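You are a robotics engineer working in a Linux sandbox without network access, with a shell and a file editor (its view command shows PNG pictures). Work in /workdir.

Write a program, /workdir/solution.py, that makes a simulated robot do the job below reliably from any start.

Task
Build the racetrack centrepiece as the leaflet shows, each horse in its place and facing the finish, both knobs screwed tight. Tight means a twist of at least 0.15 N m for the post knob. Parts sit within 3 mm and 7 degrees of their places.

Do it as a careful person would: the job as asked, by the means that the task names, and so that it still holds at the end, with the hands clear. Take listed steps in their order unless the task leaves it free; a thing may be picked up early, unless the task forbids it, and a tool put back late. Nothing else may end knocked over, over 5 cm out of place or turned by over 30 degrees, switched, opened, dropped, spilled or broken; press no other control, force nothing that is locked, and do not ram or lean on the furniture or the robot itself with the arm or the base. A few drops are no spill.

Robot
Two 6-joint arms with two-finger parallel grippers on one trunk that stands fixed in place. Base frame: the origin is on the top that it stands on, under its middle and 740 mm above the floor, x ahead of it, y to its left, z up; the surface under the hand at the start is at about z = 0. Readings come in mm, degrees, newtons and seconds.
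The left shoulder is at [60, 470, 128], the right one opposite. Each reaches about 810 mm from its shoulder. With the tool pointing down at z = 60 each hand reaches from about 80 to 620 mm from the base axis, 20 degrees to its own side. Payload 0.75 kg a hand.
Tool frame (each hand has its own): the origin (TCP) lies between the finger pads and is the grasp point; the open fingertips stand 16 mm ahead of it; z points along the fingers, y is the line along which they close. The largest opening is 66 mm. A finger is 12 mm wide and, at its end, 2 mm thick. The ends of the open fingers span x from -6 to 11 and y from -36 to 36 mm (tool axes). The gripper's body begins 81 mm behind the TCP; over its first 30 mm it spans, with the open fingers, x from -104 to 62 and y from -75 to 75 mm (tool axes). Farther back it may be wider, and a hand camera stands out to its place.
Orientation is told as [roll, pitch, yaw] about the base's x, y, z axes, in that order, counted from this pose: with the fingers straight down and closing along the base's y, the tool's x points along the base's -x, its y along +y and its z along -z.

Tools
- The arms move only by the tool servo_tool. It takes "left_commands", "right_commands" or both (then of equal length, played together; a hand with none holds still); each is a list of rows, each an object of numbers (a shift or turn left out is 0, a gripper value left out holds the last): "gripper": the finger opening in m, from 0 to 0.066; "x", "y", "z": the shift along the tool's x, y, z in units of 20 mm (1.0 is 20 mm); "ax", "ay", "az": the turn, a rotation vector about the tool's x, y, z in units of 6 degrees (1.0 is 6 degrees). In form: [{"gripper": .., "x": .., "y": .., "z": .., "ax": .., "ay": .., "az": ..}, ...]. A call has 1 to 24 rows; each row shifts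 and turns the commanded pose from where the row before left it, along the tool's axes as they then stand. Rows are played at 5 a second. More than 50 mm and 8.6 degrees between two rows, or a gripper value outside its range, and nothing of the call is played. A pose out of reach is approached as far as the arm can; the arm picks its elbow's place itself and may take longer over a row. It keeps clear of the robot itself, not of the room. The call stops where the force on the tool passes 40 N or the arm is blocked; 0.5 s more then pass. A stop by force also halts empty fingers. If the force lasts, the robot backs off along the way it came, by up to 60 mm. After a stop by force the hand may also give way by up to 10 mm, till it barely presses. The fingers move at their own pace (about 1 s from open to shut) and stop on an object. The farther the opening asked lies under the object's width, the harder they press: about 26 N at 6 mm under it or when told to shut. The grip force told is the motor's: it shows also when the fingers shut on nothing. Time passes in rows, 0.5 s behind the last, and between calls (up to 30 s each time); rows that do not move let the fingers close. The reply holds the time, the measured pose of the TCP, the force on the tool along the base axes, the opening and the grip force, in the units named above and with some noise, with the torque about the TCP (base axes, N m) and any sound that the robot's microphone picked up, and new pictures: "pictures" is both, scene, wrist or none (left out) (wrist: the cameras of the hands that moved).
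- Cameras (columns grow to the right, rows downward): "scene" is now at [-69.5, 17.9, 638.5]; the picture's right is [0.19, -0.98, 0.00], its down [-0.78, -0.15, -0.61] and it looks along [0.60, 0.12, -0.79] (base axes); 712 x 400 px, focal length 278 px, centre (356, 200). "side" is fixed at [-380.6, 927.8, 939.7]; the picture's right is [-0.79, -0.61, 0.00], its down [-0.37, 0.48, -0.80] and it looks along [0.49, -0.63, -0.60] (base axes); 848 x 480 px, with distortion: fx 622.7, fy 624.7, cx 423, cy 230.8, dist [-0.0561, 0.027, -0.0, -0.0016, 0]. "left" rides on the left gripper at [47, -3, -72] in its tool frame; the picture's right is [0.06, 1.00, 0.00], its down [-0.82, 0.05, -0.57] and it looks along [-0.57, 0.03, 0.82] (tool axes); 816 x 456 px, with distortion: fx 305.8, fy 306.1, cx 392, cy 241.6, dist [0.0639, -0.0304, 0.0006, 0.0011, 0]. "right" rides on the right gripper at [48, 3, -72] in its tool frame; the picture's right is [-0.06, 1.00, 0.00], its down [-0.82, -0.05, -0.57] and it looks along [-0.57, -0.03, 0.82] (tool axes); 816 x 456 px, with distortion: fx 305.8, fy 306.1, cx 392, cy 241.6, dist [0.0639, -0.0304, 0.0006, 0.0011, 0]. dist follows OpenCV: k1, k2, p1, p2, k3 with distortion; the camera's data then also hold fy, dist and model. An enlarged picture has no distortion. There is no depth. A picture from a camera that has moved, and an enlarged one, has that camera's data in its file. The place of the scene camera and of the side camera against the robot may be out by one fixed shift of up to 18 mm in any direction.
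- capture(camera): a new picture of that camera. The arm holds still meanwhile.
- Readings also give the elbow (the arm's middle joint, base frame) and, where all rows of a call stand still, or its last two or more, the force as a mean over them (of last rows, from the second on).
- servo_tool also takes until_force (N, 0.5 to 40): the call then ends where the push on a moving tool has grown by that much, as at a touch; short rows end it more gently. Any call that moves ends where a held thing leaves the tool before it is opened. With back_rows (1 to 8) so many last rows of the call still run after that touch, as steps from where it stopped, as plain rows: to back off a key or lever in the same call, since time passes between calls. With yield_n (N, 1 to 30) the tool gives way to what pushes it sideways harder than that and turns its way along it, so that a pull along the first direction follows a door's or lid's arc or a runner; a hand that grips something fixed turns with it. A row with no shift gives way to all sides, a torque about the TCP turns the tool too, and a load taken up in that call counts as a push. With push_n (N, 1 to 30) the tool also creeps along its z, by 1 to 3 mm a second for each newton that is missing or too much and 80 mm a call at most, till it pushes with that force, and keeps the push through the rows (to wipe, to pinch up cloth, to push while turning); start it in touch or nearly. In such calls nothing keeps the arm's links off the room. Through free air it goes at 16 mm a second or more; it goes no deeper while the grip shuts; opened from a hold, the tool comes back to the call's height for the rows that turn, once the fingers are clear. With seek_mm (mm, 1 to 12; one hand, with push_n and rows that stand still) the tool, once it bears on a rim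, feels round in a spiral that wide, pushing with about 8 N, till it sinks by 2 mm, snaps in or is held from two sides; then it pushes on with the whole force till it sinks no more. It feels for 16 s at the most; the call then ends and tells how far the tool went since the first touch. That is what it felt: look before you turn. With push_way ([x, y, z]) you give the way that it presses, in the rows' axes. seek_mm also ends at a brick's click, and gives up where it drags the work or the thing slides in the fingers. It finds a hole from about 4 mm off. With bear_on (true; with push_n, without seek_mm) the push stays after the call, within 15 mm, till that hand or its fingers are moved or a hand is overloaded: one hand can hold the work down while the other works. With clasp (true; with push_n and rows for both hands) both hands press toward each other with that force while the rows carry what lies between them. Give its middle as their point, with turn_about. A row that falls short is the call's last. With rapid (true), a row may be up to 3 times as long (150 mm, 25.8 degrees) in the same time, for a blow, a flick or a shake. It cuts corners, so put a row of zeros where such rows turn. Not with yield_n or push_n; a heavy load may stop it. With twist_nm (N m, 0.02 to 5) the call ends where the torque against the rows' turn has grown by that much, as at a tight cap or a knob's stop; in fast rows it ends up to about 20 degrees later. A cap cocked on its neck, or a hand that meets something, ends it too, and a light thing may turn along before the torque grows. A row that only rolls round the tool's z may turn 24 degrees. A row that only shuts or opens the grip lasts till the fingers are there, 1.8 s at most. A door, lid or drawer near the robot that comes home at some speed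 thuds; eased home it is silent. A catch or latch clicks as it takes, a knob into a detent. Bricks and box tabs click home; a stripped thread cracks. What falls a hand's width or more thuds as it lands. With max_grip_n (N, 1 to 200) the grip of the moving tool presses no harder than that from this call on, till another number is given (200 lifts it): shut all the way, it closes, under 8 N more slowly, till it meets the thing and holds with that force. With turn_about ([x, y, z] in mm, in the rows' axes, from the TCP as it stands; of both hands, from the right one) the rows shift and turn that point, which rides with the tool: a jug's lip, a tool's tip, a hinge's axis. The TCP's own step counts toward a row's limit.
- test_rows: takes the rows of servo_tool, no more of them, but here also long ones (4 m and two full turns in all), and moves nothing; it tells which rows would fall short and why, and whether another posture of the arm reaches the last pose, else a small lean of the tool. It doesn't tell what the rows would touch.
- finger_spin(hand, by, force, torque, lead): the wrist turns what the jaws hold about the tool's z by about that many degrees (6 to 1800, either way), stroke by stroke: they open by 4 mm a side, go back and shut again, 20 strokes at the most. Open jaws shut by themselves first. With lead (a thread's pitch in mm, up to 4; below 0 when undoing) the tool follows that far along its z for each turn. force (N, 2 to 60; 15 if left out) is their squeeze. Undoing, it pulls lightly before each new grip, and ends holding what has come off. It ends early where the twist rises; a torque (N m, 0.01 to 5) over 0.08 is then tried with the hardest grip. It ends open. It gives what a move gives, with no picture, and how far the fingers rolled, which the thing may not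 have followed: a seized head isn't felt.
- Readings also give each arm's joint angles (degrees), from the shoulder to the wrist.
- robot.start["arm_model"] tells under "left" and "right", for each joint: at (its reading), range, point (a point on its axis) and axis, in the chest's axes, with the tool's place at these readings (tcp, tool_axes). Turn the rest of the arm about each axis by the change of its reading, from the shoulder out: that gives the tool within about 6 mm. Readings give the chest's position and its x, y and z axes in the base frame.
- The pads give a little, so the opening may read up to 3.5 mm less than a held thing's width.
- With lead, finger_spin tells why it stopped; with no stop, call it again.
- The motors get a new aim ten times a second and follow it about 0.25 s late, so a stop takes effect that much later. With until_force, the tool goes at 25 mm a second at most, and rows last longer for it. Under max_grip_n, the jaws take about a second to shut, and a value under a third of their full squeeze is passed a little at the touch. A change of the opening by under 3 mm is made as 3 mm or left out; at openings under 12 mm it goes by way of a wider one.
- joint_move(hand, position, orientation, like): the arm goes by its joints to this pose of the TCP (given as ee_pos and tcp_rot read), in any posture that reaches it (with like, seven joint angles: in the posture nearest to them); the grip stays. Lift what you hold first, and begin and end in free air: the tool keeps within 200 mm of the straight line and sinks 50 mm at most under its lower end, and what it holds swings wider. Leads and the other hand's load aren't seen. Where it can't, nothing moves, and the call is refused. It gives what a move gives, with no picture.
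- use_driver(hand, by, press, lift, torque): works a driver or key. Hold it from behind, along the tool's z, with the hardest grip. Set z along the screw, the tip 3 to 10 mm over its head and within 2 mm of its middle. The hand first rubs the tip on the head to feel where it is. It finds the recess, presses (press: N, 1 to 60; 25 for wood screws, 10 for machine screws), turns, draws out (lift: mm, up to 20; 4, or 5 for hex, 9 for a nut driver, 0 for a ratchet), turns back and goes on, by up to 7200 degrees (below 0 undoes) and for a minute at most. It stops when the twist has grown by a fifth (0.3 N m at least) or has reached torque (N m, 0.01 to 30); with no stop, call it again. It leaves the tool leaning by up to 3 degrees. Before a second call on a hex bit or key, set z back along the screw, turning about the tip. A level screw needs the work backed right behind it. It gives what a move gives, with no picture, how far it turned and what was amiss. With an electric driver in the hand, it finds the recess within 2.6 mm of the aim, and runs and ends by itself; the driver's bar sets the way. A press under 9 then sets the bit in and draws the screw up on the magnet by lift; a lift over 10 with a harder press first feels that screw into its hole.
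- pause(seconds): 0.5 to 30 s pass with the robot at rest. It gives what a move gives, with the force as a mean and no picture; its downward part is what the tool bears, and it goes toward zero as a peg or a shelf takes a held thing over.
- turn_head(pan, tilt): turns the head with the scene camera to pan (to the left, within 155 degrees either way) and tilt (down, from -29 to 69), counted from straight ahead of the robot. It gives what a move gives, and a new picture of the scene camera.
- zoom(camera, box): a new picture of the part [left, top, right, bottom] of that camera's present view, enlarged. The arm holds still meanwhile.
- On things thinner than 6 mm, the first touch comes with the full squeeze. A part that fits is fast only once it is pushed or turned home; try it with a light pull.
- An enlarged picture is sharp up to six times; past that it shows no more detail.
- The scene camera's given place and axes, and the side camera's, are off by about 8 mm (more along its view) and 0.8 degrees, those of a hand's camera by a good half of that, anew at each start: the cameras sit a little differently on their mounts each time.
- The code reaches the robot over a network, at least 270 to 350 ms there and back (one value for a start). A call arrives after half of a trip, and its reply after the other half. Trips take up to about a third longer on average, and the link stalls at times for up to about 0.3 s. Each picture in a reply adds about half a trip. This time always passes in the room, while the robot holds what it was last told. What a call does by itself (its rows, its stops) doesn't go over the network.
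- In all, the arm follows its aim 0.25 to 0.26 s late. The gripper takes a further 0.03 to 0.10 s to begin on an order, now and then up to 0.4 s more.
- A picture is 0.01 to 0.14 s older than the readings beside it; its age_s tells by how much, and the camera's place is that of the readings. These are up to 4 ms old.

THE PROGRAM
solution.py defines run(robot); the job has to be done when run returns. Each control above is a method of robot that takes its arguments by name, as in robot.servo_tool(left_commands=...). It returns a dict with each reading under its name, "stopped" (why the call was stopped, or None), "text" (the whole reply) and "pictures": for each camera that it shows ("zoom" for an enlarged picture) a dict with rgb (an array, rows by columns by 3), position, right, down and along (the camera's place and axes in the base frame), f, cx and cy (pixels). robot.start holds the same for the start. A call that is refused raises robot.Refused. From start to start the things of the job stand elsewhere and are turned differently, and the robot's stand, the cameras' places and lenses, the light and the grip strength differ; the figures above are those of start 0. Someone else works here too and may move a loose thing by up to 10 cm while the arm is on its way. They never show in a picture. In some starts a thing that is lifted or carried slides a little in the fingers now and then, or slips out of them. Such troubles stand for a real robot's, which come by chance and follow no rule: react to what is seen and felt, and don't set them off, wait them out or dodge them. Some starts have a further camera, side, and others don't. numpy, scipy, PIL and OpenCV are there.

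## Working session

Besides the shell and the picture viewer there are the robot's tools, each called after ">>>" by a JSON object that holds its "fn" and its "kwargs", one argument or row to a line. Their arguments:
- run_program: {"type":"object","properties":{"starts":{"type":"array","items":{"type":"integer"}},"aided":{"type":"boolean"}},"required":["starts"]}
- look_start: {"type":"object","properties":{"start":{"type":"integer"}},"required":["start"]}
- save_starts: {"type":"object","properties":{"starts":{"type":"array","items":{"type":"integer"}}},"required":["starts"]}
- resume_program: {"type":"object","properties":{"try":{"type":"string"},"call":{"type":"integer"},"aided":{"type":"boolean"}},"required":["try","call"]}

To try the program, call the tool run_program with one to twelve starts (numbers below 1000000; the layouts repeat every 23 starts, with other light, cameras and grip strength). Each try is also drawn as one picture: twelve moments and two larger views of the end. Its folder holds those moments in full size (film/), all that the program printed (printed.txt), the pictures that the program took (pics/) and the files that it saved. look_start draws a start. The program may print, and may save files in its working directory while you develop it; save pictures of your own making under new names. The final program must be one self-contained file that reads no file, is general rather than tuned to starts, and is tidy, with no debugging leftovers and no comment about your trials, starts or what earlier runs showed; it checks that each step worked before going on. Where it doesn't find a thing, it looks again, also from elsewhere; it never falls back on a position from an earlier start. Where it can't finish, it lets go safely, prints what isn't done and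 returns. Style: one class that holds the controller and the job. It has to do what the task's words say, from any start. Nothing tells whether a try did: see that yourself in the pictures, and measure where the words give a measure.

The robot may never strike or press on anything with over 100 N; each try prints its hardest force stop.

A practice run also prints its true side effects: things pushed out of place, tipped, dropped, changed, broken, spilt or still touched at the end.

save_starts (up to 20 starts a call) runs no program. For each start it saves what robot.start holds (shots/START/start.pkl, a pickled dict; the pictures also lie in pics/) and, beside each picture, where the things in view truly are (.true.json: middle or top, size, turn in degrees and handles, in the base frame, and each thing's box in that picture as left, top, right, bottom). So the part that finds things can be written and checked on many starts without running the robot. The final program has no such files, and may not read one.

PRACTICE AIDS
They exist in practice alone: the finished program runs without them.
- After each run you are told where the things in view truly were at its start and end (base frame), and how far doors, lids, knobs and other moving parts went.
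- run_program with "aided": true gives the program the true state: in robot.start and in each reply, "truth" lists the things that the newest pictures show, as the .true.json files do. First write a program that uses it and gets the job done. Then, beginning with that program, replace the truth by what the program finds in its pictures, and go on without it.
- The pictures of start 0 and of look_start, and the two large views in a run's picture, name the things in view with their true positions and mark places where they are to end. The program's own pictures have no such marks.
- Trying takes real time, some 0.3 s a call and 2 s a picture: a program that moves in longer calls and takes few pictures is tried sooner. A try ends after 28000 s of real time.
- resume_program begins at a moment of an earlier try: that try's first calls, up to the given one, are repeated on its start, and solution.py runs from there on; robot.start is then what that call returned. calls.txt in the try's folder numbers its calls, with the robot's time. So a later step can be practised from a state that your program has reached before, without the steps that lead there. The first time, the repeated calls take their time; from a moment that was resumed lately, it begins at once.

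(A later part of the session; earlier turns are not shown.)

```bash
cd /workdir && awk '/\[389\] PICK podium/,/\[466\] MOVE/' runs/031_start103/log.txt | grep -vE "settle|error" | cut -c1-170; echo ...; awk '/\[575\] PICK podium/,/LAY DOWN/' runs/031_start103/log.txt | grep -vE "settle|error|lead" | cut -c1-150
```

```text
[389] PICK podium right slant 15 width 38 skew 0 cost 4.4 at [ 563.86 -128.97   10.14] t 620.5
  look podium 0.16 1.00 [ 4.51 -2.19  0.41  0.    0.    0.  ]
  search 0.94 [ 52. -10.   9.   9.  90.  -9.] []
[394] PICK podium right slant 33 width 38 skew 0 cost 7.7 at [ 617.22 -127.47   19.51] t 634.4
  look podium 0.97 1.00 [-0.39 -0.5  -0.66  0.29  0.   -0.  ]
  search 0.97 [-0. -1. -1.  0.  0. -0.] []
  grip 37.1 of 38
  held 0.86 [(139, 0.86)] [ 0.04 -0.25 -0.87  0.22  0.58  0.02] [0.28 0.17 0.51 1.66 2.77 0.88]
[401] MOVE right cost 5.7 handover t 645.6
  held 0.83 [(138, 0.84)] [ 0.12 -0.08 -0.16  0.1   0.3   0.06] [0.28 0.17 0.51 1.66 2.79 0.89]
  taker 0.93 [(113, 0.93)] [-1.13  1.32  0.32  0.82  0.36 -0.11] [0.3  0.61 0.53 1.24 1.14 1.35]
  grip 37.1 of 38
  held 0.94 [(131, 0.96)] [ 0.12  0.21  0.01 -0.09  0.33  0.  ] [0.38 0.18 0.41 1.23 2.57 0.96]
[415] MOVE left cost 0.0 goal t 676.5
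  board 0.88 [-0.41  0.05  0.    0.    0.    0.15]
  held 0.81 [(131, 0.84), (83, 0.91), (109, 0.76)] [ 0.35 -0.08 -0.34 -0.13 -0.05 -0.06] [0.12 0.14 0.17 0.76 0.76 0.94]
  [421] OFF miss 2.20 height 25.17 [-1.44  1.64 25.17 -0.03  0.12  0.06]
  dip [ 0.22 -0.49  5.49] [1.6, -1.2, 1.7]
  held 0.83 [(141, 0.85), (30, 0.84), (61, 0.8)] [-0.16  0.08  0.34  0.57 -1.28  0.18] [0.16 0.14 0.22 0.88 1.13 0.95]
  [426] OFF miss 1.08 height 5.20 [ 0.05  0.84  5.2   1.24 -0.3  -0.19]
  press 11 20 [-3.1   1.93 -9.48] [3.1, -2.1, -0.2]
  held 0.85 [(124, 0.83), (17, 0.91), (29, 0.89)] [ 0.14  0.1  -4.55  0.14 -0.74  0.06] [0.21 0.15 0.29 1.05 1.28 0.96]
  [431] OFF miss 4.08 height 0.47 [ 0.49 -4.16  0.48  0.6  -0.18 -0.5 ]
  put 0.85 [(161, 0.8), (89, 0.93), (106, 0.85)] [ 0.3  -4.33  0.04 -0.29  0.07  0.12]
  truth [487.0, 180.0, 36.0] 71.0 180 want [489.1 180.7  24.5]
[436] TROUBLE the podium does not sit
  board 0.77 [-0.14 -2.35  0.    0.    0.   -0.12]
  stands purple horse 0.80/0.94 0.60/1.00 0.63/0.95
  stands yellow horse 0.74/0.75 0.64/0.99 0.52/0.91
  stands blue horse 0.86/0.94 0.62/0.96 0.60/0.95
  stands red horse 0.83/0.92 0.76/0.94 0.64/0.93
  stands fence 0.67/0.92 0.90/0.74 0.67/0.82
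  stands fence 0.64/0.82 0.70/0.86 0.81/0.68
  stands fence 0.67/0.90 0.87/0.93 0.62/0.65
  stands fence 0.69/0.82 0.65/0.70 0.81/0.83
  stands bush 0.73/0.75 0.73/0.90 0.68/0.86
  stands bush 0.79/0.76 0.77/0.89 0.73/0.87
  board 0.77 [-0.   -0.04  0.    0.    0.   -0.  ]
  tray [ 3.66 -0.11  0.    0.    0.   -0.25]
  tray [-0.22  0.09  0.    0.    0.   -0.08]
[453] LOCATE podium t 713.1
  leads 0.91/0.73 [485. 181.  29.] 0.42/0.76 [ 20. 798.  22.] 0.36/0.93 [768. 444.  17.]
  leads 0.91/0.73 [485. 181.  29.] 0.82/0.72 [486. 184.  29.]
  [456] lead [483.82 181.2   30.06] 0.98 0.44
  examined 0.90 [0.88 0.93 0.69 0.  ] [483.09 182.92  19.67   0.     0.    12.84]
[459] PICK podium left slant 0 width 38 skew 0 cost 0.0 at [483.09 182.92  19.67] t 741.8
  look podium 0.87 1.00 [-0.73 -0.29 -0.31  0.    0.    0.  ]
  search 0.87 [-1. -0. -0.  0.  0.  0.] []
  grip 36.4 of 38
  held 0.86 [(133, 0.88)] [-0.88  0.33 -0.88  0.17  0.66  0.02] [0.36 0.18 0.41 1.23 2.4  0.97]
[466] MOVE left cost 0.0 goal t 761.5
...
[575] PICK podium left slant 0 width 38 skew 0 cost 0.1 at [482.09 184.84  17.8 ] t 928.8
  look podium 0.82 1.00 [ 1.   -1.19  1.97  0.    0.    0.  ]
  search 0.85 [ 1. -1.  3.  0.  0.  0.] []
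  grip 36.4 of 38
  held 0.88 [(129, 0.88)] [-0.35  0.33 -1.03  0.35  0.13  0.02] [0.33 0.18 0.42 1.26 2.42 0.97]
[582] MOVE left cost 0.2 goal t 944.2
  board 0.79 [-0.01 -0.03  0.    0.    0.    0.01]
  held 0.79 [(130, 0.86), (76, 0.89), (109, 0.7)] [ 0.21 -0.09  0.1   0.61 -1.37  0.3 ] [0.12 0.14 0.17 0.77 0.75 0.94]
  [588] OFF miss 3.12 height 24.53 [ 2.16 -1.66 24.53 -0.99 -1.54 -0.56]
  dip [-0.78 -0.48  5.98] [2.6, -0.5, 1.7]
  held 0.87 [(128, 0.87), (32, 0.91), (60, 0.89)] [-0.09 -0.02 -0.02 -0.18  0.1   0.03] [0.16 0.15 0.22 0.92 1.11 0.95]
  [594] OFF miss 1.12 height 6.18 [-1.    0.3   6.18  0.3   0.27 -0.06]
  press 11 20 [-1.29  1.31 -8.99] [6.8, -2.9, 3.8]
  held 0.85 [(135, 0.86), (19, 0.81), (36, 0.89)] [ 0.39  0.15 -2.88  0.44 -1.66 -0.01] [0.18 0.15 0.28 1.07 1.17 0.96]
  [599] OFF miss 3.10 height 0.40 [-3.11  0.73  0.4   0.28 -0.55 -0.04]
  put 0.86 [(159, 0.85), (96, 0.9), (113, 0.86)] [-3.24  1.   -0.06 -0.04  0.23  0.02]
  truth [488.0, 180.0, 36.0] 55.0 180 want [487.  180.8  24.5]
CHECKPOINT s11 call 604 t 971.9
  board 0.80 [ 0.04  0.04  0.    0.    0.   -0.02]
  tray [0.01 0.02 0.   0.   0.   0.01]
  tray [-0.01 -0.03  0.    0.    0.   -0.01]
[617] LOCATE trophy t 979.6
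  examined 0.76 [0.64 0.91 0.73 0.83 0.  ] [486.27 670.39  -2.5    0.     0.     0.  ]
[626] PICK trophy left slant 0 width 26 skew 0 cost 0.0 at [486.27 670.39  -2.5 ] t 1002.3
  look trophy 0.68 1.00 [-1.42  1.54 -0.05  0.    0.    0.  ]
  search 0.71 [-1.  2. -0.  0.  0.  0.] []
  grip 23.5 of 26
  held 0.84 [(103, 0.86)] [-0.65  0.33 -2.2   0.32  0.03  0.01] [0.78 0.27 0.95 0.61 1.08 0.99]
[633] MOVE left cost 0.1 goal t 1024.4
  board 0.80 [-0.01  0.    0.    0.    0.   -0.  ]
  held 0.68 [(110, 0.63), (93, 0.61), (125, 0.78)] [ 0.87 -0.39 -1.63 -0.09 -0.28  0.11] [0.14 0.18 0.15 0.45 0.4  0.98]
  [639] OFF miss 0.38 height 17.76 [ 0.32 -0.18 17.76  0.21  0.05 -0.35]
  dip [ 5.43 -5.31 14.62] [5.8, -5.5, 16.9]
  held 0.67 [(117, 0.61), (100, 0.61), (120, 0.77)] [ 0.17  0.07 -0.86 -1.01 11.95 -0.04] [0.13 0.22 0.17 0.5  0.43 0.96]
  held 0.67 [(117, 0.61), (100, 0.62), (120, 0.78)] [-0.05 -0.03  0.02 -0.11  0.21 -0.05] [0.14 0.18 0.15 0.5  0.42 0.97]
  [647] OFF miss 1.13 height 17.04 [ 1.11 -0.02 17.04 -6.14  7.37 -0.08]
  dip [ 5.5  -4.45 15.5 ] [0.8, -0.3, 12.2]
  held 0.66 [(120, 0.56), (80, 0.63), (113, 0.78)] [ 0.49  0.46 -1.05  0.74 11.18 -0.06] [0.15 0.24 0.15 0.73 0.48 0.96]
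  held 0.67 [(122, 0.57), (81, 0.62), (113, 0.8)] [-0.03  0.03 -0.    0.1   0.21  0.02] [0.14 0.23 0.15 0.72 0.48 0.96]
  [655] OFF miss 1.10 height 16.93 [ 1.09  0.24 16.93 -7.08  5.85 -0.01]
  dip [ 5.02 -3.82 15.6 ] [1.7, -1.0, 12.6]
  held 0.73 [(145, 0.65), (38, 0.6), (105, 0.84)] [ 0.07 -0.14 -0.9  -0.41 11.53  0.  ] [0.14 0.24 0.16 0.92 0.49 0.93]
  held 0.73 [(145, 0.66), (39, 0.59), (105, 0.84)] [-0.06 -0.07  0.03 -0.26  0.23  0.  ] [0.14 0.23 0.16 0.92 0.49 0.93]
  [663] OFF miss 0.55 height 17.08 [ 0.52 -0.11 17.08 -6.45  6.79  0.06]
  dip [ 5.57 -4.11 15.52] [0.1, -0.2, 11.3]
  held 0.74 [(146, 0.65), (106, 0.82)] [ 0.31 -0.07 -0.73 -0.07 13.71  0.1 ] [0.14 0.23 0.16 1.2  0.51 0.87]
  held 0.74 [(144, 0.65), (108, 0.81)] [-0.05 -0.06  0.04 -0.07  0.29  0.12] [0.14 0.23 0.16 1.2  0.5  0.87]
  [671] OFF miss 0.43 height 16.95 [-0.34 -0.21 16.95 -7.99  8.33 -0.46]
  dip [ 3.3  -3.73 13.79] [2.0, -0.7, 10.0]
  held 0.76 [(146, 0.75), (23, 0.51), (105, 0.79)] [ 0.36 -0.14 -1.04  0.26 16.34 -0.17] [0.11 0.2  0.17 1.54 0.54 0.74]
  held 0.76 [(146, 0.75), (23, 0.51), (106, 0.79)] [-0.    0.01  0.01  0.02  0.08 -0.04] [0.11 0.21 0.17 1.54 0.54 0.74]
  [679] OFF miss 4.21 height 16.59 [ -0.84  -4.05  16.61 -10.74   9.85  -0.5 ]
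  dip [4.5  3.82 5.6 ] [1.5, 0.9, 7.3]
  held 0.42 [(137, 0.47), (47, 0.47), (80, 0.28)] [ -3.46  -0.27 -11.16  -0.11   1.88  -0.14] [0.25 0.33 0.18 1.5  0.87 0.71]
  held 0.42 [(140, 0.48), (48, 0.46), (80, 0.28)] [ 0.05 -0.04 -0.2  -0.15  0.33  0.02] [0.3  0.39 0.18 1.46 0.87 0.7 ]
  [689] OFF miss 10.94 height 12.91 [-10.18  -4.    12.92   0.07   2.03   0.85]
  REFUSED joint_move it found no way there; nothing moved
STOP 692 servo_tool stopped in row 9 (left hand): the force on the tool passed its limit at 48 N (the readings are from after the stop); the commanded
  REFUSED joint_move it found no way there; nothing moved
STOP 696 servo_tool stopped in row 22 (left hand): the force on the tool passed its limit at 48 N (the readings are from after the stop); the commande
  REFUSED joint_move it found no way there; nothing moved
STOP 700 servo_tool stopped in row 21 (left hand): the force on the tool passed its limit at 50 N (the readings are from after the stop); the commande
  REFUSED joint_move it found no way there; nothing moved
STOP 704 servo_tool stopped in row 21 (left hand): the force on the tool passed its limit at 49 N (the readings are from after the stop); the commande
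STOP 708 servo_tool stopped in row 12 (left hand): the force on the tool passed its limit at 48 N (the readings are from after the stop); the commande
  dip [ 3.84 93.92  4.59] [0.2, 0.2, -0.8]
  truth [509.0, 265.0, 90.0] -17.0 54 want [487.1 180.7  55. ]
[713] TROUBLE the board is not where it was
  board 0.35 [-3.69 -5.25  0.    0.    0.   -2.97]
  stands purple horse 0.81/0.93 0.07/0.55 0.49/0.92
  stands yellow horse 0.77/0.78 0.22/0.48 0.47/0.91
  stands blue horse 0.79/0.94 0.38/0.58 0.64/0.95
  stands red horse 0.82/0.91 0.52/0.95 0.63/0.91
  stands fence 0.72/0.89 0.00/0.00 0.59/0.80
  stands fence 0.69/0.75 0.00/0.00 0.67/0.66
  stands fence 0.72/0.89 0.00/0.00 0.55/0.65
  stands fence 0.74/0.77 0.81/0.38 0.82/0.86
  stands bush 0.47/0.75 0.00/0.00 0.48/0.32
  stands bush 0.76/0.76 0.00/0.00 0.70/0.87
  stands podium 0.30/0.70 0.00/0.00 0.36/0.66
[721] LAY DOWN left [ 150.14   56.57   19.92 -116.4  -116.4   -20.53]
```

```bash
cd /workdir && cat src/02_shapes.py; cat tmp/t76.py tmp/t38.py
```

```text
# ---------------------------------------------------------------- shapes, as unions of convex solids

def block(xs, ys, zs):
    return np.array([(x, y, z) for x in xs for y in ys for z in zs], float)


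def plate(profile, half):
    return np.array([(x, y, z) for x, z in profile for y in (-half, half)], float)


def lathe(profile, x=0.0, y=0.0, sides=20):
    ring = np.radians(np.arange(sides) * 360 / sides)
    gain = 2 / (1 + np.cos(np.pi / sides))
    return np.array([(x + gain * r * np.cos(a), y + gain * r * np.sin(a), z) for r, z in profile for a in ring])


def peg(x=0.0):
    return "wood", lathe([(3, 0), (3, 1.3 - PEG), (1.7, -PEG)], x, sides=10)


def faces(points):
    """The outward planes of a convex solid."""
    planes = ConvexHull(points).equations
    return planes[np.sort(np.unique(planes.round(3) + 0.0, axis=0, return_index=True)[1])]


def bulk(points):
    """The planes of a simple solid, filled up to a common count, for collision checks."""
    planes = faces(points)
    return planes[np.arange(10) % len(planes)]


def make_shape(*solids, coarse=None, bore=0.0):
    """A shape from (paint, corners) pairs.

    coarse gives simple solids round it in place of its bounding box. bore is the radius of a hole in the underside
    of a piece of turned metal, whose sharp edges show from close by even within its outline."""
    edges, sides, paints = [], [], []
    for paint, points in solids:
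        hull = ConvexHull(points)
        for facet, neighbours in enumerate(hull.neighbors):
            for corner, other in enumerate(neighbours):
                if facet < other and hull.equations[facet, :3] @ hull.equations[other, :3] < 0.99999:
                    edges.append(points[np.delete(hull.simplices[facet], corner)])
                    sides.append(hull.equations[[facet, other]])
                    paints.append(paint)
    ring = lathe([(bore, 0)]) if bore else np.zeros((0, 3))
    for ends in zip(ring, np.roll(ring, 1, 0)):
        edges.append(ends)
        sides.append([(0, 0, -1, -20), (*sum(ends), -1e6)])
        paints.append("bore")
    sides = np.array(sides)
    planes = [faces(points) for _, points in solids]
    corners = np.concatenate([points for _, points in solids])
    low, high = corners.min(0), corners.max(0)
    return Record(
        solids=[points for _, points in solids], coats=[paint for paint, _ in solids],
        corners=corners, middle=(low + high) / 2, radius=norm(high - low) / 2,
        edges=np.array(edges), sides=sides, paints=np.array(paints),
        sharp=(bore > 0) & (angle_between(sides[:, 0, :3], sides[:, 1, :3]) > 48),
        planes=np.concatenate(planes), starts=np.cumsum([0] + [len(p) for p in planes[:-1]]),
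        bulk=np.array([bulk(points) for points in coarse or [block(*zip(low, high))]]))


def depth_in(shape, points):
    """For each point and each of a shape's solids, about how far the point lies outside; below 0 inside."""
    return np.maximum.reduceat(points @ shape.planes[:, :3].T + shape.planes[:, 3], shape.starts, 1)


def simple_shape(paint, *solids):
    return make_shape(*[(paint, points) for points in solids], coarse=solids)


def skin(corners, spacing=15.0):
    """Points over the faces of a solid whose eight corners are in the order of a block's."""
    points = corners.reshape(2, 2, 2, 3)
    for axis in range(3):
        near, far = np.moveaxis(points, axis, 0)
        count = int(norm(far - near, axis=-1).max() / spacing) + 2
        points = np.moveaxis(np.linspace(near, far, count), 0, axis)
    outside = np.ones(points.shape[:3], bool)
    outside[1:-1, 1:-1, 1:-1] = False
    return points[outside]


def finger_solids(opening):
    """Each finger as three tapering pieces; a section is z, its x range and its y range from the inner face's tip."""
    sections = [(FINGERTIPS, (-5.5, 7), (0, 2)), (-34, (-20, 23), (3.6, 24)), (-44, (-22, 31), (4.3, 32)),
                (-72, (-26, 33), (6.3, 33))]
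    return [np.array([(s[1][i], side * (opening / 2 + s[2][j]), s[0]) for i in (0, 1) for j in (0, 1) for s in pair])
            for side in (-1, 1) for pair in zip(sections, sections[1:])]


PALM = [block((-26, 26), (-75, 75), (-112, -70)), block((-12, 12), (-12, 12), (-72, -58)),
        block((26, 62), (-16, 16), (-104, -68)), block((-104, -55), (-22, 22), (-140, -84)),
        block((-60, 34), (-34, 34), (-160, -108)), block((-32, 32), (-34, 34), (-225, -160))]
PALM_SKIN = [skin(solid, 18) for solid in PALM]
PALM_SHAPE = simple_shape("black", *PALM)


@cache
def fingers(opening):
    shape = simple_shape("black", *finger_solids(opening))
    shape.skins = [skin(solid, 6 if solid[:, 2].max() > 0 else 12) for solid in shape.solids]
    return shape


def gaps(solids, poses, groups, most=60.0):
    """For each pose, the least distance from groups of points that ride with it to any of the solids."""
    least = np.full(len(poses), most)
    for points in groups:
        middle = (points.min(0) + points.max(0)) / 2
        rough = (solids[..., :3] @ carry(poses, middle[None])[:, 0].T + solids[..., 3:]).max(1).T
        pose, solid = np.nonzero(rough - norm(points - middle, axis=1).max() < least[:, None])
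        planes = (solids[solid] @ poses[pose]).astype(np.float32)
        spots = np.c_[points, np.ones(len(points))].astype(np.float32).T
        heights = (planes.reshape(-1, 4) @ spots).reshape(len(pose), solids.shape[1], len(points))
        np.minimum.at(least, pose, heights.max(1).min(1))
    return least


def horse_shape(colour):
    pieces = [
        [(-39, 35.5), (-36, 38.5), (-23, 40), (-18.5, 38), (-22.5, 32.5), (-30, 31.5)],
        [(-37, 46.5), (-29.5, 41), (-27, 38), (-36, 38.5)],
        [(-22.5, 32.5), (-18.5, 38), (2, 37), (19, 31.5), (17.5, 20.5), (-13, 17), (-19, 20.5)],
        [(2, 37), (16, 46), (25, 47.5), (30, 46), (22.5, 36.5), (19, 31.5)],
        [(25, 47.5), (29.5, 52), (30, 46)],
        [(22.5, 36.5), (30, 46), (37, 37.5), (38.5, 35), (36, 31.5), (32, 32)],
        [(17.5, 27), (24.5, 25), (22.5, 20), (17.5, 20.5)], [(24.5, 25), (37, 15.5), (35.5, 12), (22.5, 20)],
        [(10, 19), (17.5, 20.5), (20, 14), (14, 15)], [(20, 14), (11, 7.5), (8.5, 11), (14, 15)],
        [(-11, 17.5), (-13, 15.5), (-19, 13), (-23.5, 15), (-18.5, 18)], [(-19, 13), (-23.5, 7), (-27, 8), (-23.5, 15)],
        [(-22, 29), (-19, 20.5), (-28, 18.5), (-30, 23.5)], [(-28, 18.5), (-35, 13), (-38, 16), (-30, 23.5)]]
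    return make_shape(*[(colour, plate(piece, 6)) for piece in pieces],
                      (colour, block((-30, 30), (-7, 7), (0, 6))), peg(-17), peg(17))


def make_grasps(shape, holds, edge_holds, twists):
    """Tool frames on a part, and the part's width at each; holds close along its y, edge holds along its z."""
    tools, widths = np.zeros((0, 4, 4)), []
    for roll, tilts, group in ((0, (-8, -4, 4, 8, *range(-180, 180, 15)), holds),
                               (90, [side + tilt for side in (0, 180) for tilt in (-30, -15, -7, 0, 7, 15, 30)], edge_holds)):
        for (x, z, width, depth), tilt, flip in product(group, tilts, (0, 180)):
            tool = frame(turn(0, roll) @ turn(1, tilt) @ turn(2, flip) @ TOOL_DOWN, (x, 0, z)) @ shift(z=depth - FINGERTIPS)
            known = np.isclose(tools[:, None], twists @ tool).all((2, 3)).any()
            palm, tips = (depth_in(shape, carry(tool, np.concatenate(skins))).min() for skins in (PALM_SKIN, fingers(width).skins))
            if not known and palm > 7 and tips > -1.2:
                tools = np.r_[tools, [tool]]
                widths.append(width)
    return tools, np.array(widths)


def make_kind(shape, paint, symmetry, sink=PEG, span=0, holds=(), edge_holds=(), rests=()):
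    """A kind of part, whose frame stands on its seat, into which it sinks by so much at x = +-span.

    A hold is (x, z, width, depth of the fingertips); rests are the (axis, angle) turns by which it can lie,
    the usual one first."""
    coloured = np.concatenate([points for points, coat in zip(shape.solids, shape.coats) if coat == shape.coats[0]])
    spots = np.random.default_rng(0).uniform(coloured.min(0), coloured.max(0), (900, 3))
    twists = frame(turn(2, np.arange(symmetry) * 360 / symmetry))
    grasps, widths = make_grasps(shape, holds, edge_holds, twists)
    foot = -shape.corners[:, 2].min()
    core = spots[depth_in(shape, spots)[:, np.array(shape.coats) == shape.coats[0]].min(1) < 0][:120]
    return Record(shape=shape, paint=paint, symmetry=twists, round=symmetry > 4, snug=symmetry > 4 and foot > 0, sink=sink, foot=foot,
                  feet=np.array([(-span, 0, -foot), (span, 0, -foot)]), grasps=grasps, widths=widths, holds=holds,
                  core=core, centre=core.mean(0), rests=[turn(axis, angle) for axis, angle in rests])


UPRIGHT = (0, 0)
KINDS = {colour + " horse": make_kind(
    horse_shape(colour), colour, 1, span=17, holds=[(0, 26, 13, 4), (14, 29, 13, 4), (-15, 28, 13, 4)],
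    edge_holds=[(-2, 21, 42, 3), (-2, 21, 42, 1.5)], rests=[UPRIGHT, (0, 88.5), (0, -88.5), (1, 184.7)])
    for colour in ("purple", "yellow", "blue", "red")}
KINDS["fence"] = make_kind(
    make_shape(("white", block((-58, 58), (-5, 5), (24, 34))), ("white", block((-45, 45), (-2.5, 2.5), (10, 15))),
               *[("white", block((x - 4.5, x + 4.5), (-4.5, 4.5), (0, 24))) for x in (-45, 45)], peg(-45), peg(45)),
    "white", 2, span=45, holds=[(x, 28, 10, 7) for x in (0, -20, 20)],
    edge_holds=[(x, 22, 24, 2.4) for x in (0, -25, 25)] + [(x, 29, 10, 2.4) for x in (-57, 57)],
    rests=[UPRIGHT, (0, 90), (0, 180)])
KINDS["bush"] = make_kind(
    make_shape(("roses", lathe([(10.9, 16.2), (13.6, 20.8), (14.6, 26), (13.6, 31.2), (10.9, 35.8), (6.6, 39), (1.5, 40.5)])),
               ("stone", lathe([(10.8, 0), (12.4, 16)])), peg()),
    "leaves", 24, holds=[(0, 25, 29, 6), (0, 6, 23, 4)], edge_holds=[(0, 14.7, 51, 5)], rests=[UPRIGHT, (1, 82), (1, 160)])
KINDS["podium"] = make_kind(
    make_shape(("glossy", lathe([(19, 0), (19, 20)])), peg()),
    "black", 24, holds=[(0, 11, 38, 5)], rests=[UPRIGHT, (1, 32.5), (1, 180), (1, 90)])
KINDS["trophy"] = make_kind(
    make_shape(("gold", lathe([(11, 0), (11, 6.5), (3, 10)])), ("gold", lathe([(3, 9), (3, 19)], sides=10)),
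               ("gold", lathe([(4, 18), (10, 21.7), (12.5, 29.5), (13, 42)]))),
    "gold", 24, 6, holds=[(0, 34, 26, 6), (0, 3, 22, 4)], rests=[UPRIGHT, (1, 87), (1, 180)])
KINDS["post"] = make_kind(
    make_shape(("white", block((-8, 8), (-8, 8), (0, 84))), ("wood", block((-4.8, 4.8), (-4.8, 4.8), (-PEG, 0))),
               ("glossy", lathe([(3, 84), (3, 118), (1.6, 120)], sides=10))),
    "white", 4, span=7, holds=[(0, 62, 16, 4), (0, 46, 16, 4), (0, 22, 16, 4)], rests=[UPRIGHT, (1, 90)])
KINDS["banner"] = make_kind(
    make_shape(("red", block((-96, 96), (-9, 9), (0, 26)))),
    "red", 2, 36, span=85, holds=[(x, 13, 18, 5) for x in (0, -30, 30)],
    edge_holds=[(x, 13, 26, 4) for x in (0, -45, 45)], rests=[UPRIGHT, (0, 90)])
KINDS["knob"] = make_kind(
    make_shape(("gold", lathe([(8, 11), (12, 13.5), (12.6, 24), (9, 29), (3, 31)])), ("gold", lathe([(8, 0), (8, 16)])),
               bore=3.3),
    "gold", 24, 10, holds=[(0, 20, 25, 6), (0, 3.5, 16, 4)],
    rests=[(1, 93), UPRIGHT, (1, 73), (1, 126), (1, 162), (1, 180)])


def swap_costs(kind, giver, width):
    """How awkward it is to take a part from fingers at the frame giver, for each of its twists and grasps."""
    takers = inv(giver) @ kind.symmetry[:, None] @ kind.grasps
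    angle = angle_between(takers[..., :3, 2], (0, 0, 1))
    cost = np.where((angle > 58) & (angle < 142), ((angle - 90) / 45) ** 2, np.inf)
    room = np.full(cost.shape, 9.0)
    for grip, (giver_slack, taker_slack) in product(np.unique(kind.widths), ((0, HANDOVER_SLACK), (HANDOVER_SLACK, 0))):
        pair = fingers(round(width + giver_slack)), fingers(round(grip + taker_slack))
        for back in (0, 20):
            poses = shift(z=back * (giver_slack > 0)) @ takers @ shift(z=-back * (taker_slack > 0))
            for one, other, relation in ((*pair, poses), (*pair[::-1], inv(poses))):
                live = np.isfinite(cost) & (kind.widths == grip) & (room > 2.5)
                solids = np.r_[one.bulk, PALM_SHAPE.bulk]
                room[live] = np.minimum(room[live], gaps(solids, relation[live], other.skins + PALM_SKIN, 9.0))
    return np.where(room > 2.5, cost + ((9 - room) / 3.5) ** 2, np.inf)


@cache
def swap_table(name):
    """The cost of handing a part over from each of its grasps to each other one."""
    kind = KINDS[name]
    coarse = Record(**{**vars(kind), "symmetry": kind.symmetry[::3 if kind.round else 1]})
    return np.array([swap_costs(coarse, grasp, width).min(0) for grasp, width in zip(kind.grasps, kind.widths)])


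# The leaflet's steps: each part with its place in the board's frame.
STEPS = [
    ("purple horse", (-255, 18, 0), 0), ("yellow horse", (-185, -52, 0), 0), ("blue horse", (-160, 53, 0), 0),
    ("red horse", (-65, -17, 0), 0), ("fence", (-103, 85, 0), 0), ("fence", (-103, -85, 0), 0),
    ("fence", (-238, 85, 0), 0), ("fence", (-238, -85, 0), 0), ("bush", (-230, 126, 0), 0), ("bush", (-70, 126, 0), 0),
    ("podium", (-150, 126, 0), 0), ("trophy", (-150, 126, 14), 0), ("post", (0, 85, 0), 0), ("post", (0, -85, 0), 0),
    ("banner", (0, 0, 84), 90), ("knob", (0, 85, 110), 0), ("knob", (0, -85, 110), 0)]
# Where the kit packs its white parts, in their tray's frame.
SLOTS = {"fence": [(30, y) for y in (-78, -28, 22, 72)], "post": [(-70, -53), (-70, 27)]}

BOARD = make_shape(("wood", block(BOARD_X, BOARD_Y, (-BOARD_HEIGHT, 0))))
GRASS = make_shape(*[("grass", block(BOARD_X, ys, (-0.1, 0))) for ys in ((BOARD_Y[0], -TRACK_Y), (TRACK_Y, BOARD_Y[1]))])
MOUTHS = make_shape(*[("dark", block((x - 5, x + 5), (y - 5, y + 5), (-0.1, 0)) if x == 0 else
                       lathe([(3.15, -0.1), (3.15, 0)], x, y, 10)) for x, y, _ in HOLES])
STUD = make_shape(("glossy", lathe([(3, 0.5), (3, 8), (1.6, 10)], sides=10)))
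TRAY = make_kind(make_shape(("tray", block((-100, 100), (-100, 100), (-TRAY_HEIGHT, 0)))), "tray", 4, rests=[UPRIGHT])
LEAFLET = make_shape(("white", plate([(0, 0), (1, 0), (164, 281), (163, 282)], 210) @ turn(2, 90).T),
                     coarse=[plate([(-2, 0), (200, 0), (166, 284), (161, 284)], 211) @ turn(2, 90).T])
TABLE = simple_shape("table", block((-3000, 3000), (-3000, 3000), (-100, 0)))
# Kept clear, counted from the board: the wall behind it and the bench space of the kit beside it.
SURROUNDINGS = simple_shape(
    "table", block((-3000, 3000), (388, 600), (-20, 1500)), block((440, 900), (190, 400), (-20, 290)),
    lathe([(32, -20), (28, 175)], 487, 65, 8), lathe([(40, -20), (40, 0)], 493, -65, 8),
    lathe([(22, 0), (22, 190)], 493, -65, 8), block((570, 900), (-120, 130), (-20, 70)))
ARM_BASE = simple_shape("black", lathe([(110, 0), (110, 22)], sides=8), lathe([(72, 0), (66, 85)], sides=8),
                        lathe([(56, 0), (56, 165)], sides=8), block((-200, 0), (-70, 70), (0, 75)))
KEEP_OUT = simple_shape("black", lathe([(100, 0), (100, 72)], sides=8))
UPPER_ARM = simple_shape("black", block((-30, 330), (-42, 42), (-50, 50)))
FOREARM = simple_shape("black", block((-35, 325), (-42, 42), (-34, 34)))
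POLE = simple_shape("black", lathe([(52, 0), (52, 45)], 5, 0, 8),
                    np.r_[block((-25, 35), (-30, 30), (0,)), block((-90, -28), (-35, 35), (400,))],
                    np.r_[block((-90, -28), (-35, 35), (400,)), block((-130, -30), (-50, 50), (700,))])

import sys,glob; sys.path.insert(0,'tmp')
from ov import *
# crops round a point with the unexplained map: run:lo-hi:name:x,y,z[:max]
ims=[]
for a in sys.argv[1:]:
    r,rg,name,P,*mx=a.split(':'); lo,hi=map(int,rg.split('-')); P=np.array(eval(P),float); k=KINDS[name]; n=0
    for F in sorted(glob.glob(f'runs/{r}/v/*.pkl')):
        if lo<=int(F.split('/')[-1][:4])<=hi and '_z' not in F and n<int(mx[0] if mx else 4):
            b,v=loadv(F)
            if not (in_picture(v,project(v,P),10) and unit(P-v.pose[:3,3])@v.pose[:3,2]>.6): continue
            n+=1; px=project(v,P); s=(k.shape.radius+22)*v.focal[0]/norm(P-v.pose[:3,3])*1.2
            M=np.array([[100/s,0,100-px[0]*100/s],[0,100/s,100-px[1]*100/s]])
            found=b.unexplained(k,v,b.screens(v))
            im=np.vstack([cv2.warpAffine(v.rgb[:,:,::-1],M,(200,200)),cv2.warpAffine(np.dstack([found*255]*3).astype(np.uint8),M,(200,200))])
            ims.append(cv2.putText(im,F.split('/')[-1][:-4],(3,212),0,.45,(0,255,255)))
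mont(ims,'tmp/a.png',7)
import sys,glob; sys.path.insert(0,'tmp')
from ov import *
ims=[];name=sys.argv[1]
for a in sys.argv[2:]:
  run,ns=a.split(':'); lo,hi=map(int,ns.split('-'))
  for f in sorted(glob.glob(f'runs/{run}/v/*.pkl')):
    n=int(f.split('/')[-1][:4])
    if not lo<=n<=hi or 'pano' in f: continue
    b,v=loadv(f); H,W=v.rgb.shape[:2]
    for h,a in b.arm.items():
        if a.held and a.held.part.pose is None: a.held.part.pose=b.tool(h)@a.held.in_hand
    p=min([p for p in b.parts if name in p.name and p.pose is not None],key=lambda p:angle_between(p.pose[:3,3]-v.pose[:3,3],sight(v,[W/2,H/2])[0])+norm(p.pose[:3,3]-v.pose[:3,3])/10)
    if not in_picture(v,project(v,carry(p.pose,p.kind.shape.middle))): continue
    im=draw(v,[(p.kind.shape,p.pose,(255,0,255))],b.screens(v,[p]),size=(260,260),count=70,gain=1.3,pad=25); cv2.putText(im,f.split('/')[-1][:-4],(3,12),0,.45,(0,255,255))
    ims.append(im)
mont(ims,'tmp/a.png',min(6,len(ims)))
```

```bash
cd /workdir && python3 tmp/t38.py podium 031_start103:389-466 && cat src/10_core.py
```

```text
Traceback (most recent call last):
  File "/workdir/tmp/t38.py", line 12, in <module>
    p=min([p for p in b.parts if name in p.name and p.pose is not None],key=lambda p:angle_between(p.pose[:3,3]-v.pose[:3,3],sight(v,[W/2,H/2])[0])+norm(p.pose[:3,3]-v.pose[:3,3])/10)
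ValueError: min() iterable argument is empty
```

View /workdir/tmp/a.png

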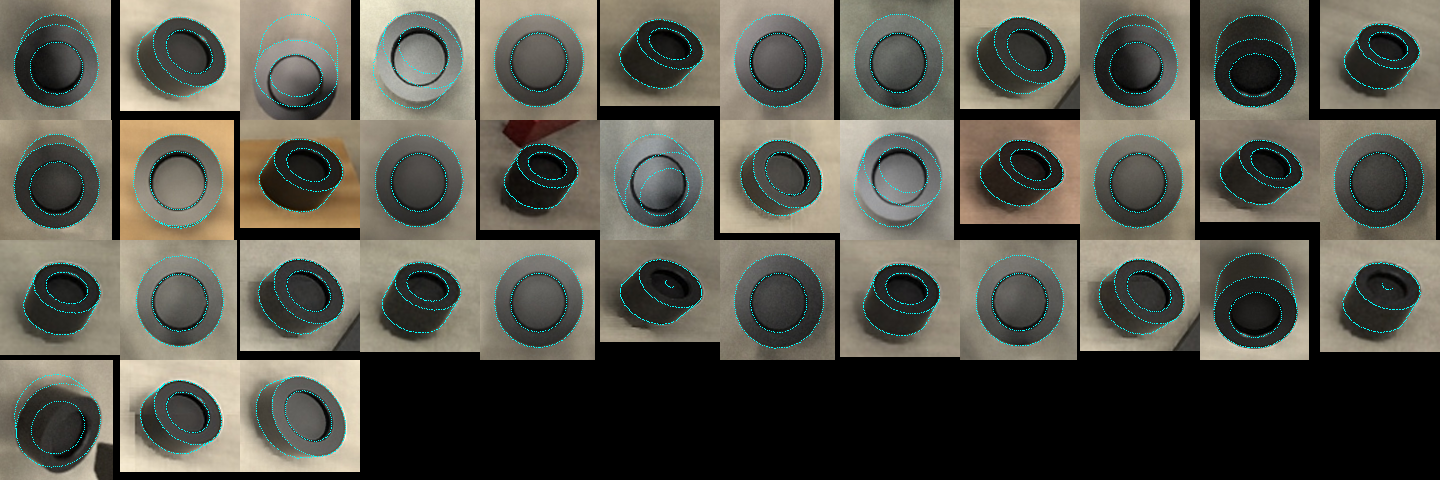

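```bash
cd /workdir && sed -i 's/^    p=min(\[p for p in b.parts if name in p.name and p.pose is not None\]/    if not [p for p in b.parts if name in p.name and p.pose is not None]: continue\n&/' tmp/t38.py && python3 tmp/t38.py podium 031_start103:389-466 && cat src/10_core.py
```

```text
class Builder:
    """Holds the controller and the job."""

    def __init__(self, robot):
        self.robot = robot
        self.reading = dict(robot.start)
        self.arm = {hand: self.describe_arm(hand) for hand in HANDS}
        self.board = None
        self.scene_pose = None
        self.sightings = []
        self.gains = dict.fromkeys(CAMERAS, 1.0)
        self.parts = [Record(name=name, kind=KINDS[name], pose=None, last=None, examined=False, plugged=False,
                             step=None, tight=False) for name, *_ in STEPS]
        self.trays = []
        self.failed = []
        self.bench = self.leaflet = self.first_view = None

    # ------------------------------------------------------------ talking to the robot

    def call(self, control, **arguments):
        try:
            reply = getattr(self.robot, control)(**arguments)
        except self.robot.Refused as refusal:
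            print("  REFUSED", control, str(refusal)[:150])  #D
            raise Trouble(f"{control} was refused: {refusal}") from refusal
        self.reading.update(reply)
        if "the commanded pose is now the measured one" in reply["text"]:
            for hand in HANDS:
                if hand + "_commands" in arguments or arguments.get("hand") == hand:
                    self.arm[hand].command = self.read_pose(hand)
        return reply

    def read_pose(self, hand):
        angles = Rotation.from_euler("xyz", self.reading[hand + "_tcp_rot"], degrees=True)
        return frame(angles.as_matrix() @ TOOL_DOWN, self.reading[hand + "_ee_pos"])

    def read_joints(self, hand):
        """The motors' angles; those worked out from the tool's pose are the finer ones."""
        told = np.array(self.reading[hand + "_joint angles"])[JOINTS]
        fine = self.inverse(hand, self.read_pose(hand))
        return fine if np.all(np.abs(fine - told) < 1.0) else told

    def opening(self, hand):
        return self.reading[hand + "_gripper_width"]

    # ------------------------------------------------------------ kinematics

    def describe_arm(self, hand):
        start = self.robot.start
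        model = start["arm_model"][hand]
        point, at = np.array(model["point"]), model["at"]
        upper = point[3] - point[1]
        ahead = np.cross(model["axis"][1], (0, 0, 1))
        arm = Record(
            side=np.sign(model["axis"][0][2]), shoulder=point[1] + start["chest position"],
            upper=norm(upper), fore=norm(point[5] - point[3]), hand=norm(point[5] - model["tcp"]),
            bend=np.degrees(np.arctan2(upper @ ahead, upper[2])) - at[1],
            limits=np.array(model["range"])[JOINTS].T,
            offsets=np.zeros(6), sag=np.zeros(3), picture=start["pictures"][hand],
            told_mount=inv(self.read_pose(hand)) @ told_pose(start["pictures"][hand]),
            command=self.read_pose(hand), held=None)
        arm.mount = arm.told_mount
        return arm

    def links(self, hand, joints):
        """Elbow, wrist and tool frame for joint angles (any leading shape)."""
        arm = self.arm[hand]
        q = np.moveaxis(np.asarray(joints, float), -1, 0)
        waist = turn(2, arm.side * q[0])
        elbow = arm.shoulder + (waist @ turn(1, q[1] + arm.bend))[..., 2] * arm.upper
        forearm = waist @ turn(1, q[1] + q[2] - 90)
        wrist = elbow + forearm[..., 0] * arm.fore
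        tool = forearm @ turn(0, arm.side * q[3]) @ turn(1, q[4]) @ turn(0, arm.side * q[5]) @ TOOL_ON_WRIST
        return elbow, wrist, frame(tool, wrist + tool[..., 2] * arm.hand)

    def forward(self, hand, joints):
        return self.links(hand, joints)[2]

    def inverse(self, hand, pose):
        """Joint angles for tool frames, elbow up and wrist bent down; NaN out of reach."""
        arm = self.arm[hand]
        wrist = pose[..., :3, 3] - pose[..., :3, 2] * arm.hand - arm.shoulder
        span, waist = norm(wrist, axis=-1), heading(wrist)
        with np.errstate(invalid="ignore"):
            fold = np.arccos((span ** 2 - arm.upper ** 2 - arm.fore ** 2) / (2 * arm.upper * arm.fore))
            rise = np.arccos((span ** 2 + arm.upper ** 2 - arm.fore ** 2) / (2 * span * arm.upper))
        shoulder = np.degrees(np.arccos(wrist[..., 2] / span) - rise) - arm.bend
        elbow = np.degrees(fold) + arm.bend
        forearm = turn(2, waist) @ turn(1, shoulder + elbow - 90)
        rest = np.swapaxes(forearm, -1, -2) @ pose[..., :3, :3] @ TOOL_ON_WRIST.T
        return np.stack([arm.side * waist, shoulder, elbow,
                         arm.side * np.degrees(np.arctan2(rest[..., 1, 0], -rest[..., 2, 0])),
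                         np.degrees(np.arccos(np.clip(rest[..., 0, 0], -1, 1))),
                         arm.side * np.degrees(np.arctan2(rest[..., 0, 1], rest[..., 0, 2]))], -1)

    def joint_error(self, hand, joints, offsets=None, sag=None):
        """How far the links stand from the motors' readings: fixed offsets and sag under their weight."""
        arm = self.arm[hand]
        offsets, sag = (arm.offsets, arm.sag) if offsets is None else (offsets, sag)
        elbow, wrist, tool = self.links(hand, joints)
        out = unit((wrist - arm.shoulder) * (1, 1, 0))
        middle = (wrist + tool[..., :3, 3]) / 2
        error = np.broadcast_to(offsets, np.shape(joints)).copy()
        error[..., 1] += sag[0] * (np.sum((middle - arm.shoulder) * out, -1) - 450) / 450
        error[..., 2] += sag[1] * (np.sum((middle - elbow) * out, -1) - 290) / 290
        error[..., 4] += sag[2] * np.sum(tool[..., :3, 2] * out, -1)
        return error

    def joints(self, hand):
        """The links' true angles."""
        motors = self.read_joints(hand)
        return motors + self.joint_error(hand, motors)

    def tool(self, hand):
        """The tool's true frame."""
        return self.forward(hand, self.joints(hand))

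    # ------------------------------------------------------------ moving

    def rows_to(self, hand, aims, grip=None):
        """servo_tool rows that lead the commanded pose through these motor angles."""
        arm = self.arm[hand]
        rows = []
        for target in self.forward(hand, aims):
            whole = amount(inv(arm.command) @ target)
            pieces = int(max(norm(whole[:3]) / 49, norm(whole[3:]) / 8.5)) + 1
            for pose in blend(arm.command, target, np.arange(1, pieces + 1) / pieces):
                rows.append(row_between(arm.command, pose))
                arm.command = pose
        if grip is not None:
            rows[0]["gripper"] = float(np.clip(grip, 0, WIDEST)) / 1000
        return rows

    def permitted(self, hand, tools):
        """Whether the robot, which keeps its hands off its own body, would take a hand through these tool frames."""
        arm, postures = self.arm[hand], self.inverse(hand, tools)
        if norm((tools[:, :3, 3] - arm.shoulder)[:, :2], axis=1).min() > 280:
            return True
        aims = self.with_lag(hand, np.r_[np.linspace(self.joints(hand), postures[0], 12)[1:], postures[1:]])
        poses = [arm.command, *self.forward(hand, aims)]
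        rows = [row_between(*pair) for pair in zip(poses, poses[1:])]
        return "fall short" not in self.call("test_rows", **{hand + "_commands": rows})["text"]

    def restart_command(self, hand, joints):
        """A short move by the joints, after which the commanded pose is exactly known; tells whether it was made."""
        arm = self.arm[hand]
        aim = self.with_lag(hand, [joints])[-1]
        before, arm.command = arm.command, self.forward(hand, aim)
        angles = Rotation.from_matrix(arm.command[:3, :3] @ TOOL_DOWN).as_euler("xyz", degrees=True)
        try:
            self.call("joint_move", hand=hand, position=arm.command[:3, 3].tolist(), orientation=angles.tolist(),
                      like=np.insert(aim, 2, 0).tolist())
        except Trouble:
            arm.command = before
            return False
        return True

    def nudge(self, hand, pose):
        """Moves the tool by a few millimetres through free air, as exactly as the arm can."""
        joints = self.inverse(hand, pose)
        if np.isnan(joints).any() or not self.restart_command(hand, joints):
            self.glide(hand, pose, speed=5, rest=1)

    def friction(self, hand, joints):
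        """How far the aims have to lead the motors to bear the arm's weight, and how much more to move them."""
        arm = self.arm[hand]
        elbow, wrist, tool = self.links(hand, joints)
        out = unit((wrist - arm.shoulder) * (1, 1, 0))
        levers = np.array([elbow - arm.shoulder, wrist - elbow, tool[:3, 3] - wrist]) @ out / 300
        load = np.array([0, levers @ (1, 0.75, 0.3), levers @ (0, 0.32, 0.15), 0, 0.35 * levers[2], 0])
        return -load, np.array([0.17, 0.33 + 0.6 * abs(load[1]), 0.41, 0.22, 0.21, 0.22])

    def with_lag(self, hand, path):
        """Motor aims that make the links follow a path in spite of friction; the first only takes up the slack."""
        path = np.asarray(path, float)
        wanted = path - self.joint_error(hand, path - self.arm[hand].offsets)
        stands = self.read_joints(hand)
        weight, drag = self.friction(hand, stands)
        way = np.zeros(6)
        aims = [stands + weight + 0.8 * drag * np.clip((wanted[0] - stands) / 0.1, -1, 1)]
        for angles in wanted:
            moves = np.abs(angles - stands) > 0.06
            way = np.where(moves, np.sign(angles - stands), way)
            stands = np.where(moves | (way * (angles - stands) > 0), angles, stands)
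            weight, drag = self.friction(hand, stands)
            aims.append(stands + weight + way * drag)
        return np.array(aims)

    def follow(self, hand, path, grip=None, rest=0, picture=False, **options):
        """Plays a path of true joint angles, one a row."""
        arm = self.arm[hand]
        if np.isnan(path).any():
            raise Trouble(f"the {hand} arm does not reach")
        rows = self.rows_to(hand, self.with_lag(hand, path), grip) + [{}] * rest
        while rows:
            batch, rows = rows[:24], rows[24:]
            extra = {"pictures": "wrist"} if picture and not rows else {}
            reply = self.call("servo_tool", **{hand + "_commands": batch}, **options, **extra)
            short = "out of reach" in reply["text"]
            if short:
                self.failed.append((hand, arm.command))
            if short or reply["stopped"]:
                self.restart_command(hand, self.joints(hand))
                break
        self.check_hold(hand)
        if short:
            raise Trouble(f"the {hand} arm fell short")
        return reply

    def check_hold(self, hand):
        arm = self.arm[hand]
        if arm.held and self.opening(hand) < 0.3 * arm.held.width:
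            part, arm.held = arm.held.part, None
            raise Trouble(f"the {part.name} slipped out", lost=part)

    def pace(self, hand, waypoints, speed=40.0, spin=8.0):
        """Cuts a path of joint angles into rows of at most speed mm and spin degrees, easing in and out."""
        waypoints = np.asarray(waypoints, float)
        if np.isnan(waypoints).any():
            raise Trouble(f"the {hand} arm does not reach")
        fine = np.concatenate([np.linspace(a, b, 12, endpoint=False) for a, b in zip(waypoints, waypoints[1:])]
                              + [waypoints[-1:]])
        poses = self.forward(hand, fine)
        steps = amount(inv(poses[:-1]) @ poses[1:])
        cost = np.max([norm(steps[:, :3], axis=1) / speed, norm(steps[:, 3:], axis=1) / spin,
                       np.abs(np.diff(fine, axis=0)).max(1) / (1.8 * spin)], 0)
        done = np.r_[0, np.cumsum(cost + 1e-9)]
        if done[-1] > 2:
            marks = np.r_[np.linspace(0.5, done[-1] - 0.6, int(np.ceil(done[-1] - 1.1)) + 1), done[-1] - 0.12, done[-1]]
        else:
            marks = np.linspace(0, done[-1], int(np.ceil(done[-1])) + 1)[1:]
        return np.stack([np.interp(marks, done, column) for column in fine.T], -1)

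    def swing(self, hand, *waypoints, speed=40.0, spin=8.0, **options):
        """Moves by the joints through waypoints."""
        return self.follow(hand, self.pace(hand, [self.joints(hand), *waypoints], speed, spin), **options)

    def line(self, hand, start, end):
        """Joint angles along the tool's straight way between two frames."""
        step = amount(inv(start) @ end)
        count = int(max(norm(step[:3]) / 15, norm(step[3:]) / 8)) + 1
        return self.inverse(hand, blend(start, end, np.arange(1, count + 1) / count))

    def glide(self, hand, pose, speed=12.0, spin=4.0, **options):
        """Moves the tool straight to a frame."""
        return self.swing(hand, *self.line(hand, self.tool(hand), pose), speed=speed, spin=spin, **options)

    def roll(self, hand, degrees):
        """Turns the last joint alone."""
        count = int(abs(degrees) / 23) + 1
        self.arm[hand].command = self.arm[hand].command @ frame(turn(2, degrees))
        return self.call("servo_tool", **{hand + "_commands": [{"az": float(degrees) / count / 6}] * count})

    def grip(self, hand, width, **options):
        return self.call("servo_tool", **{hand + "_commands": [{"gripper": float(np.clip(width, 0, WIDEST)) / 1000}]},
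                         **options)
```

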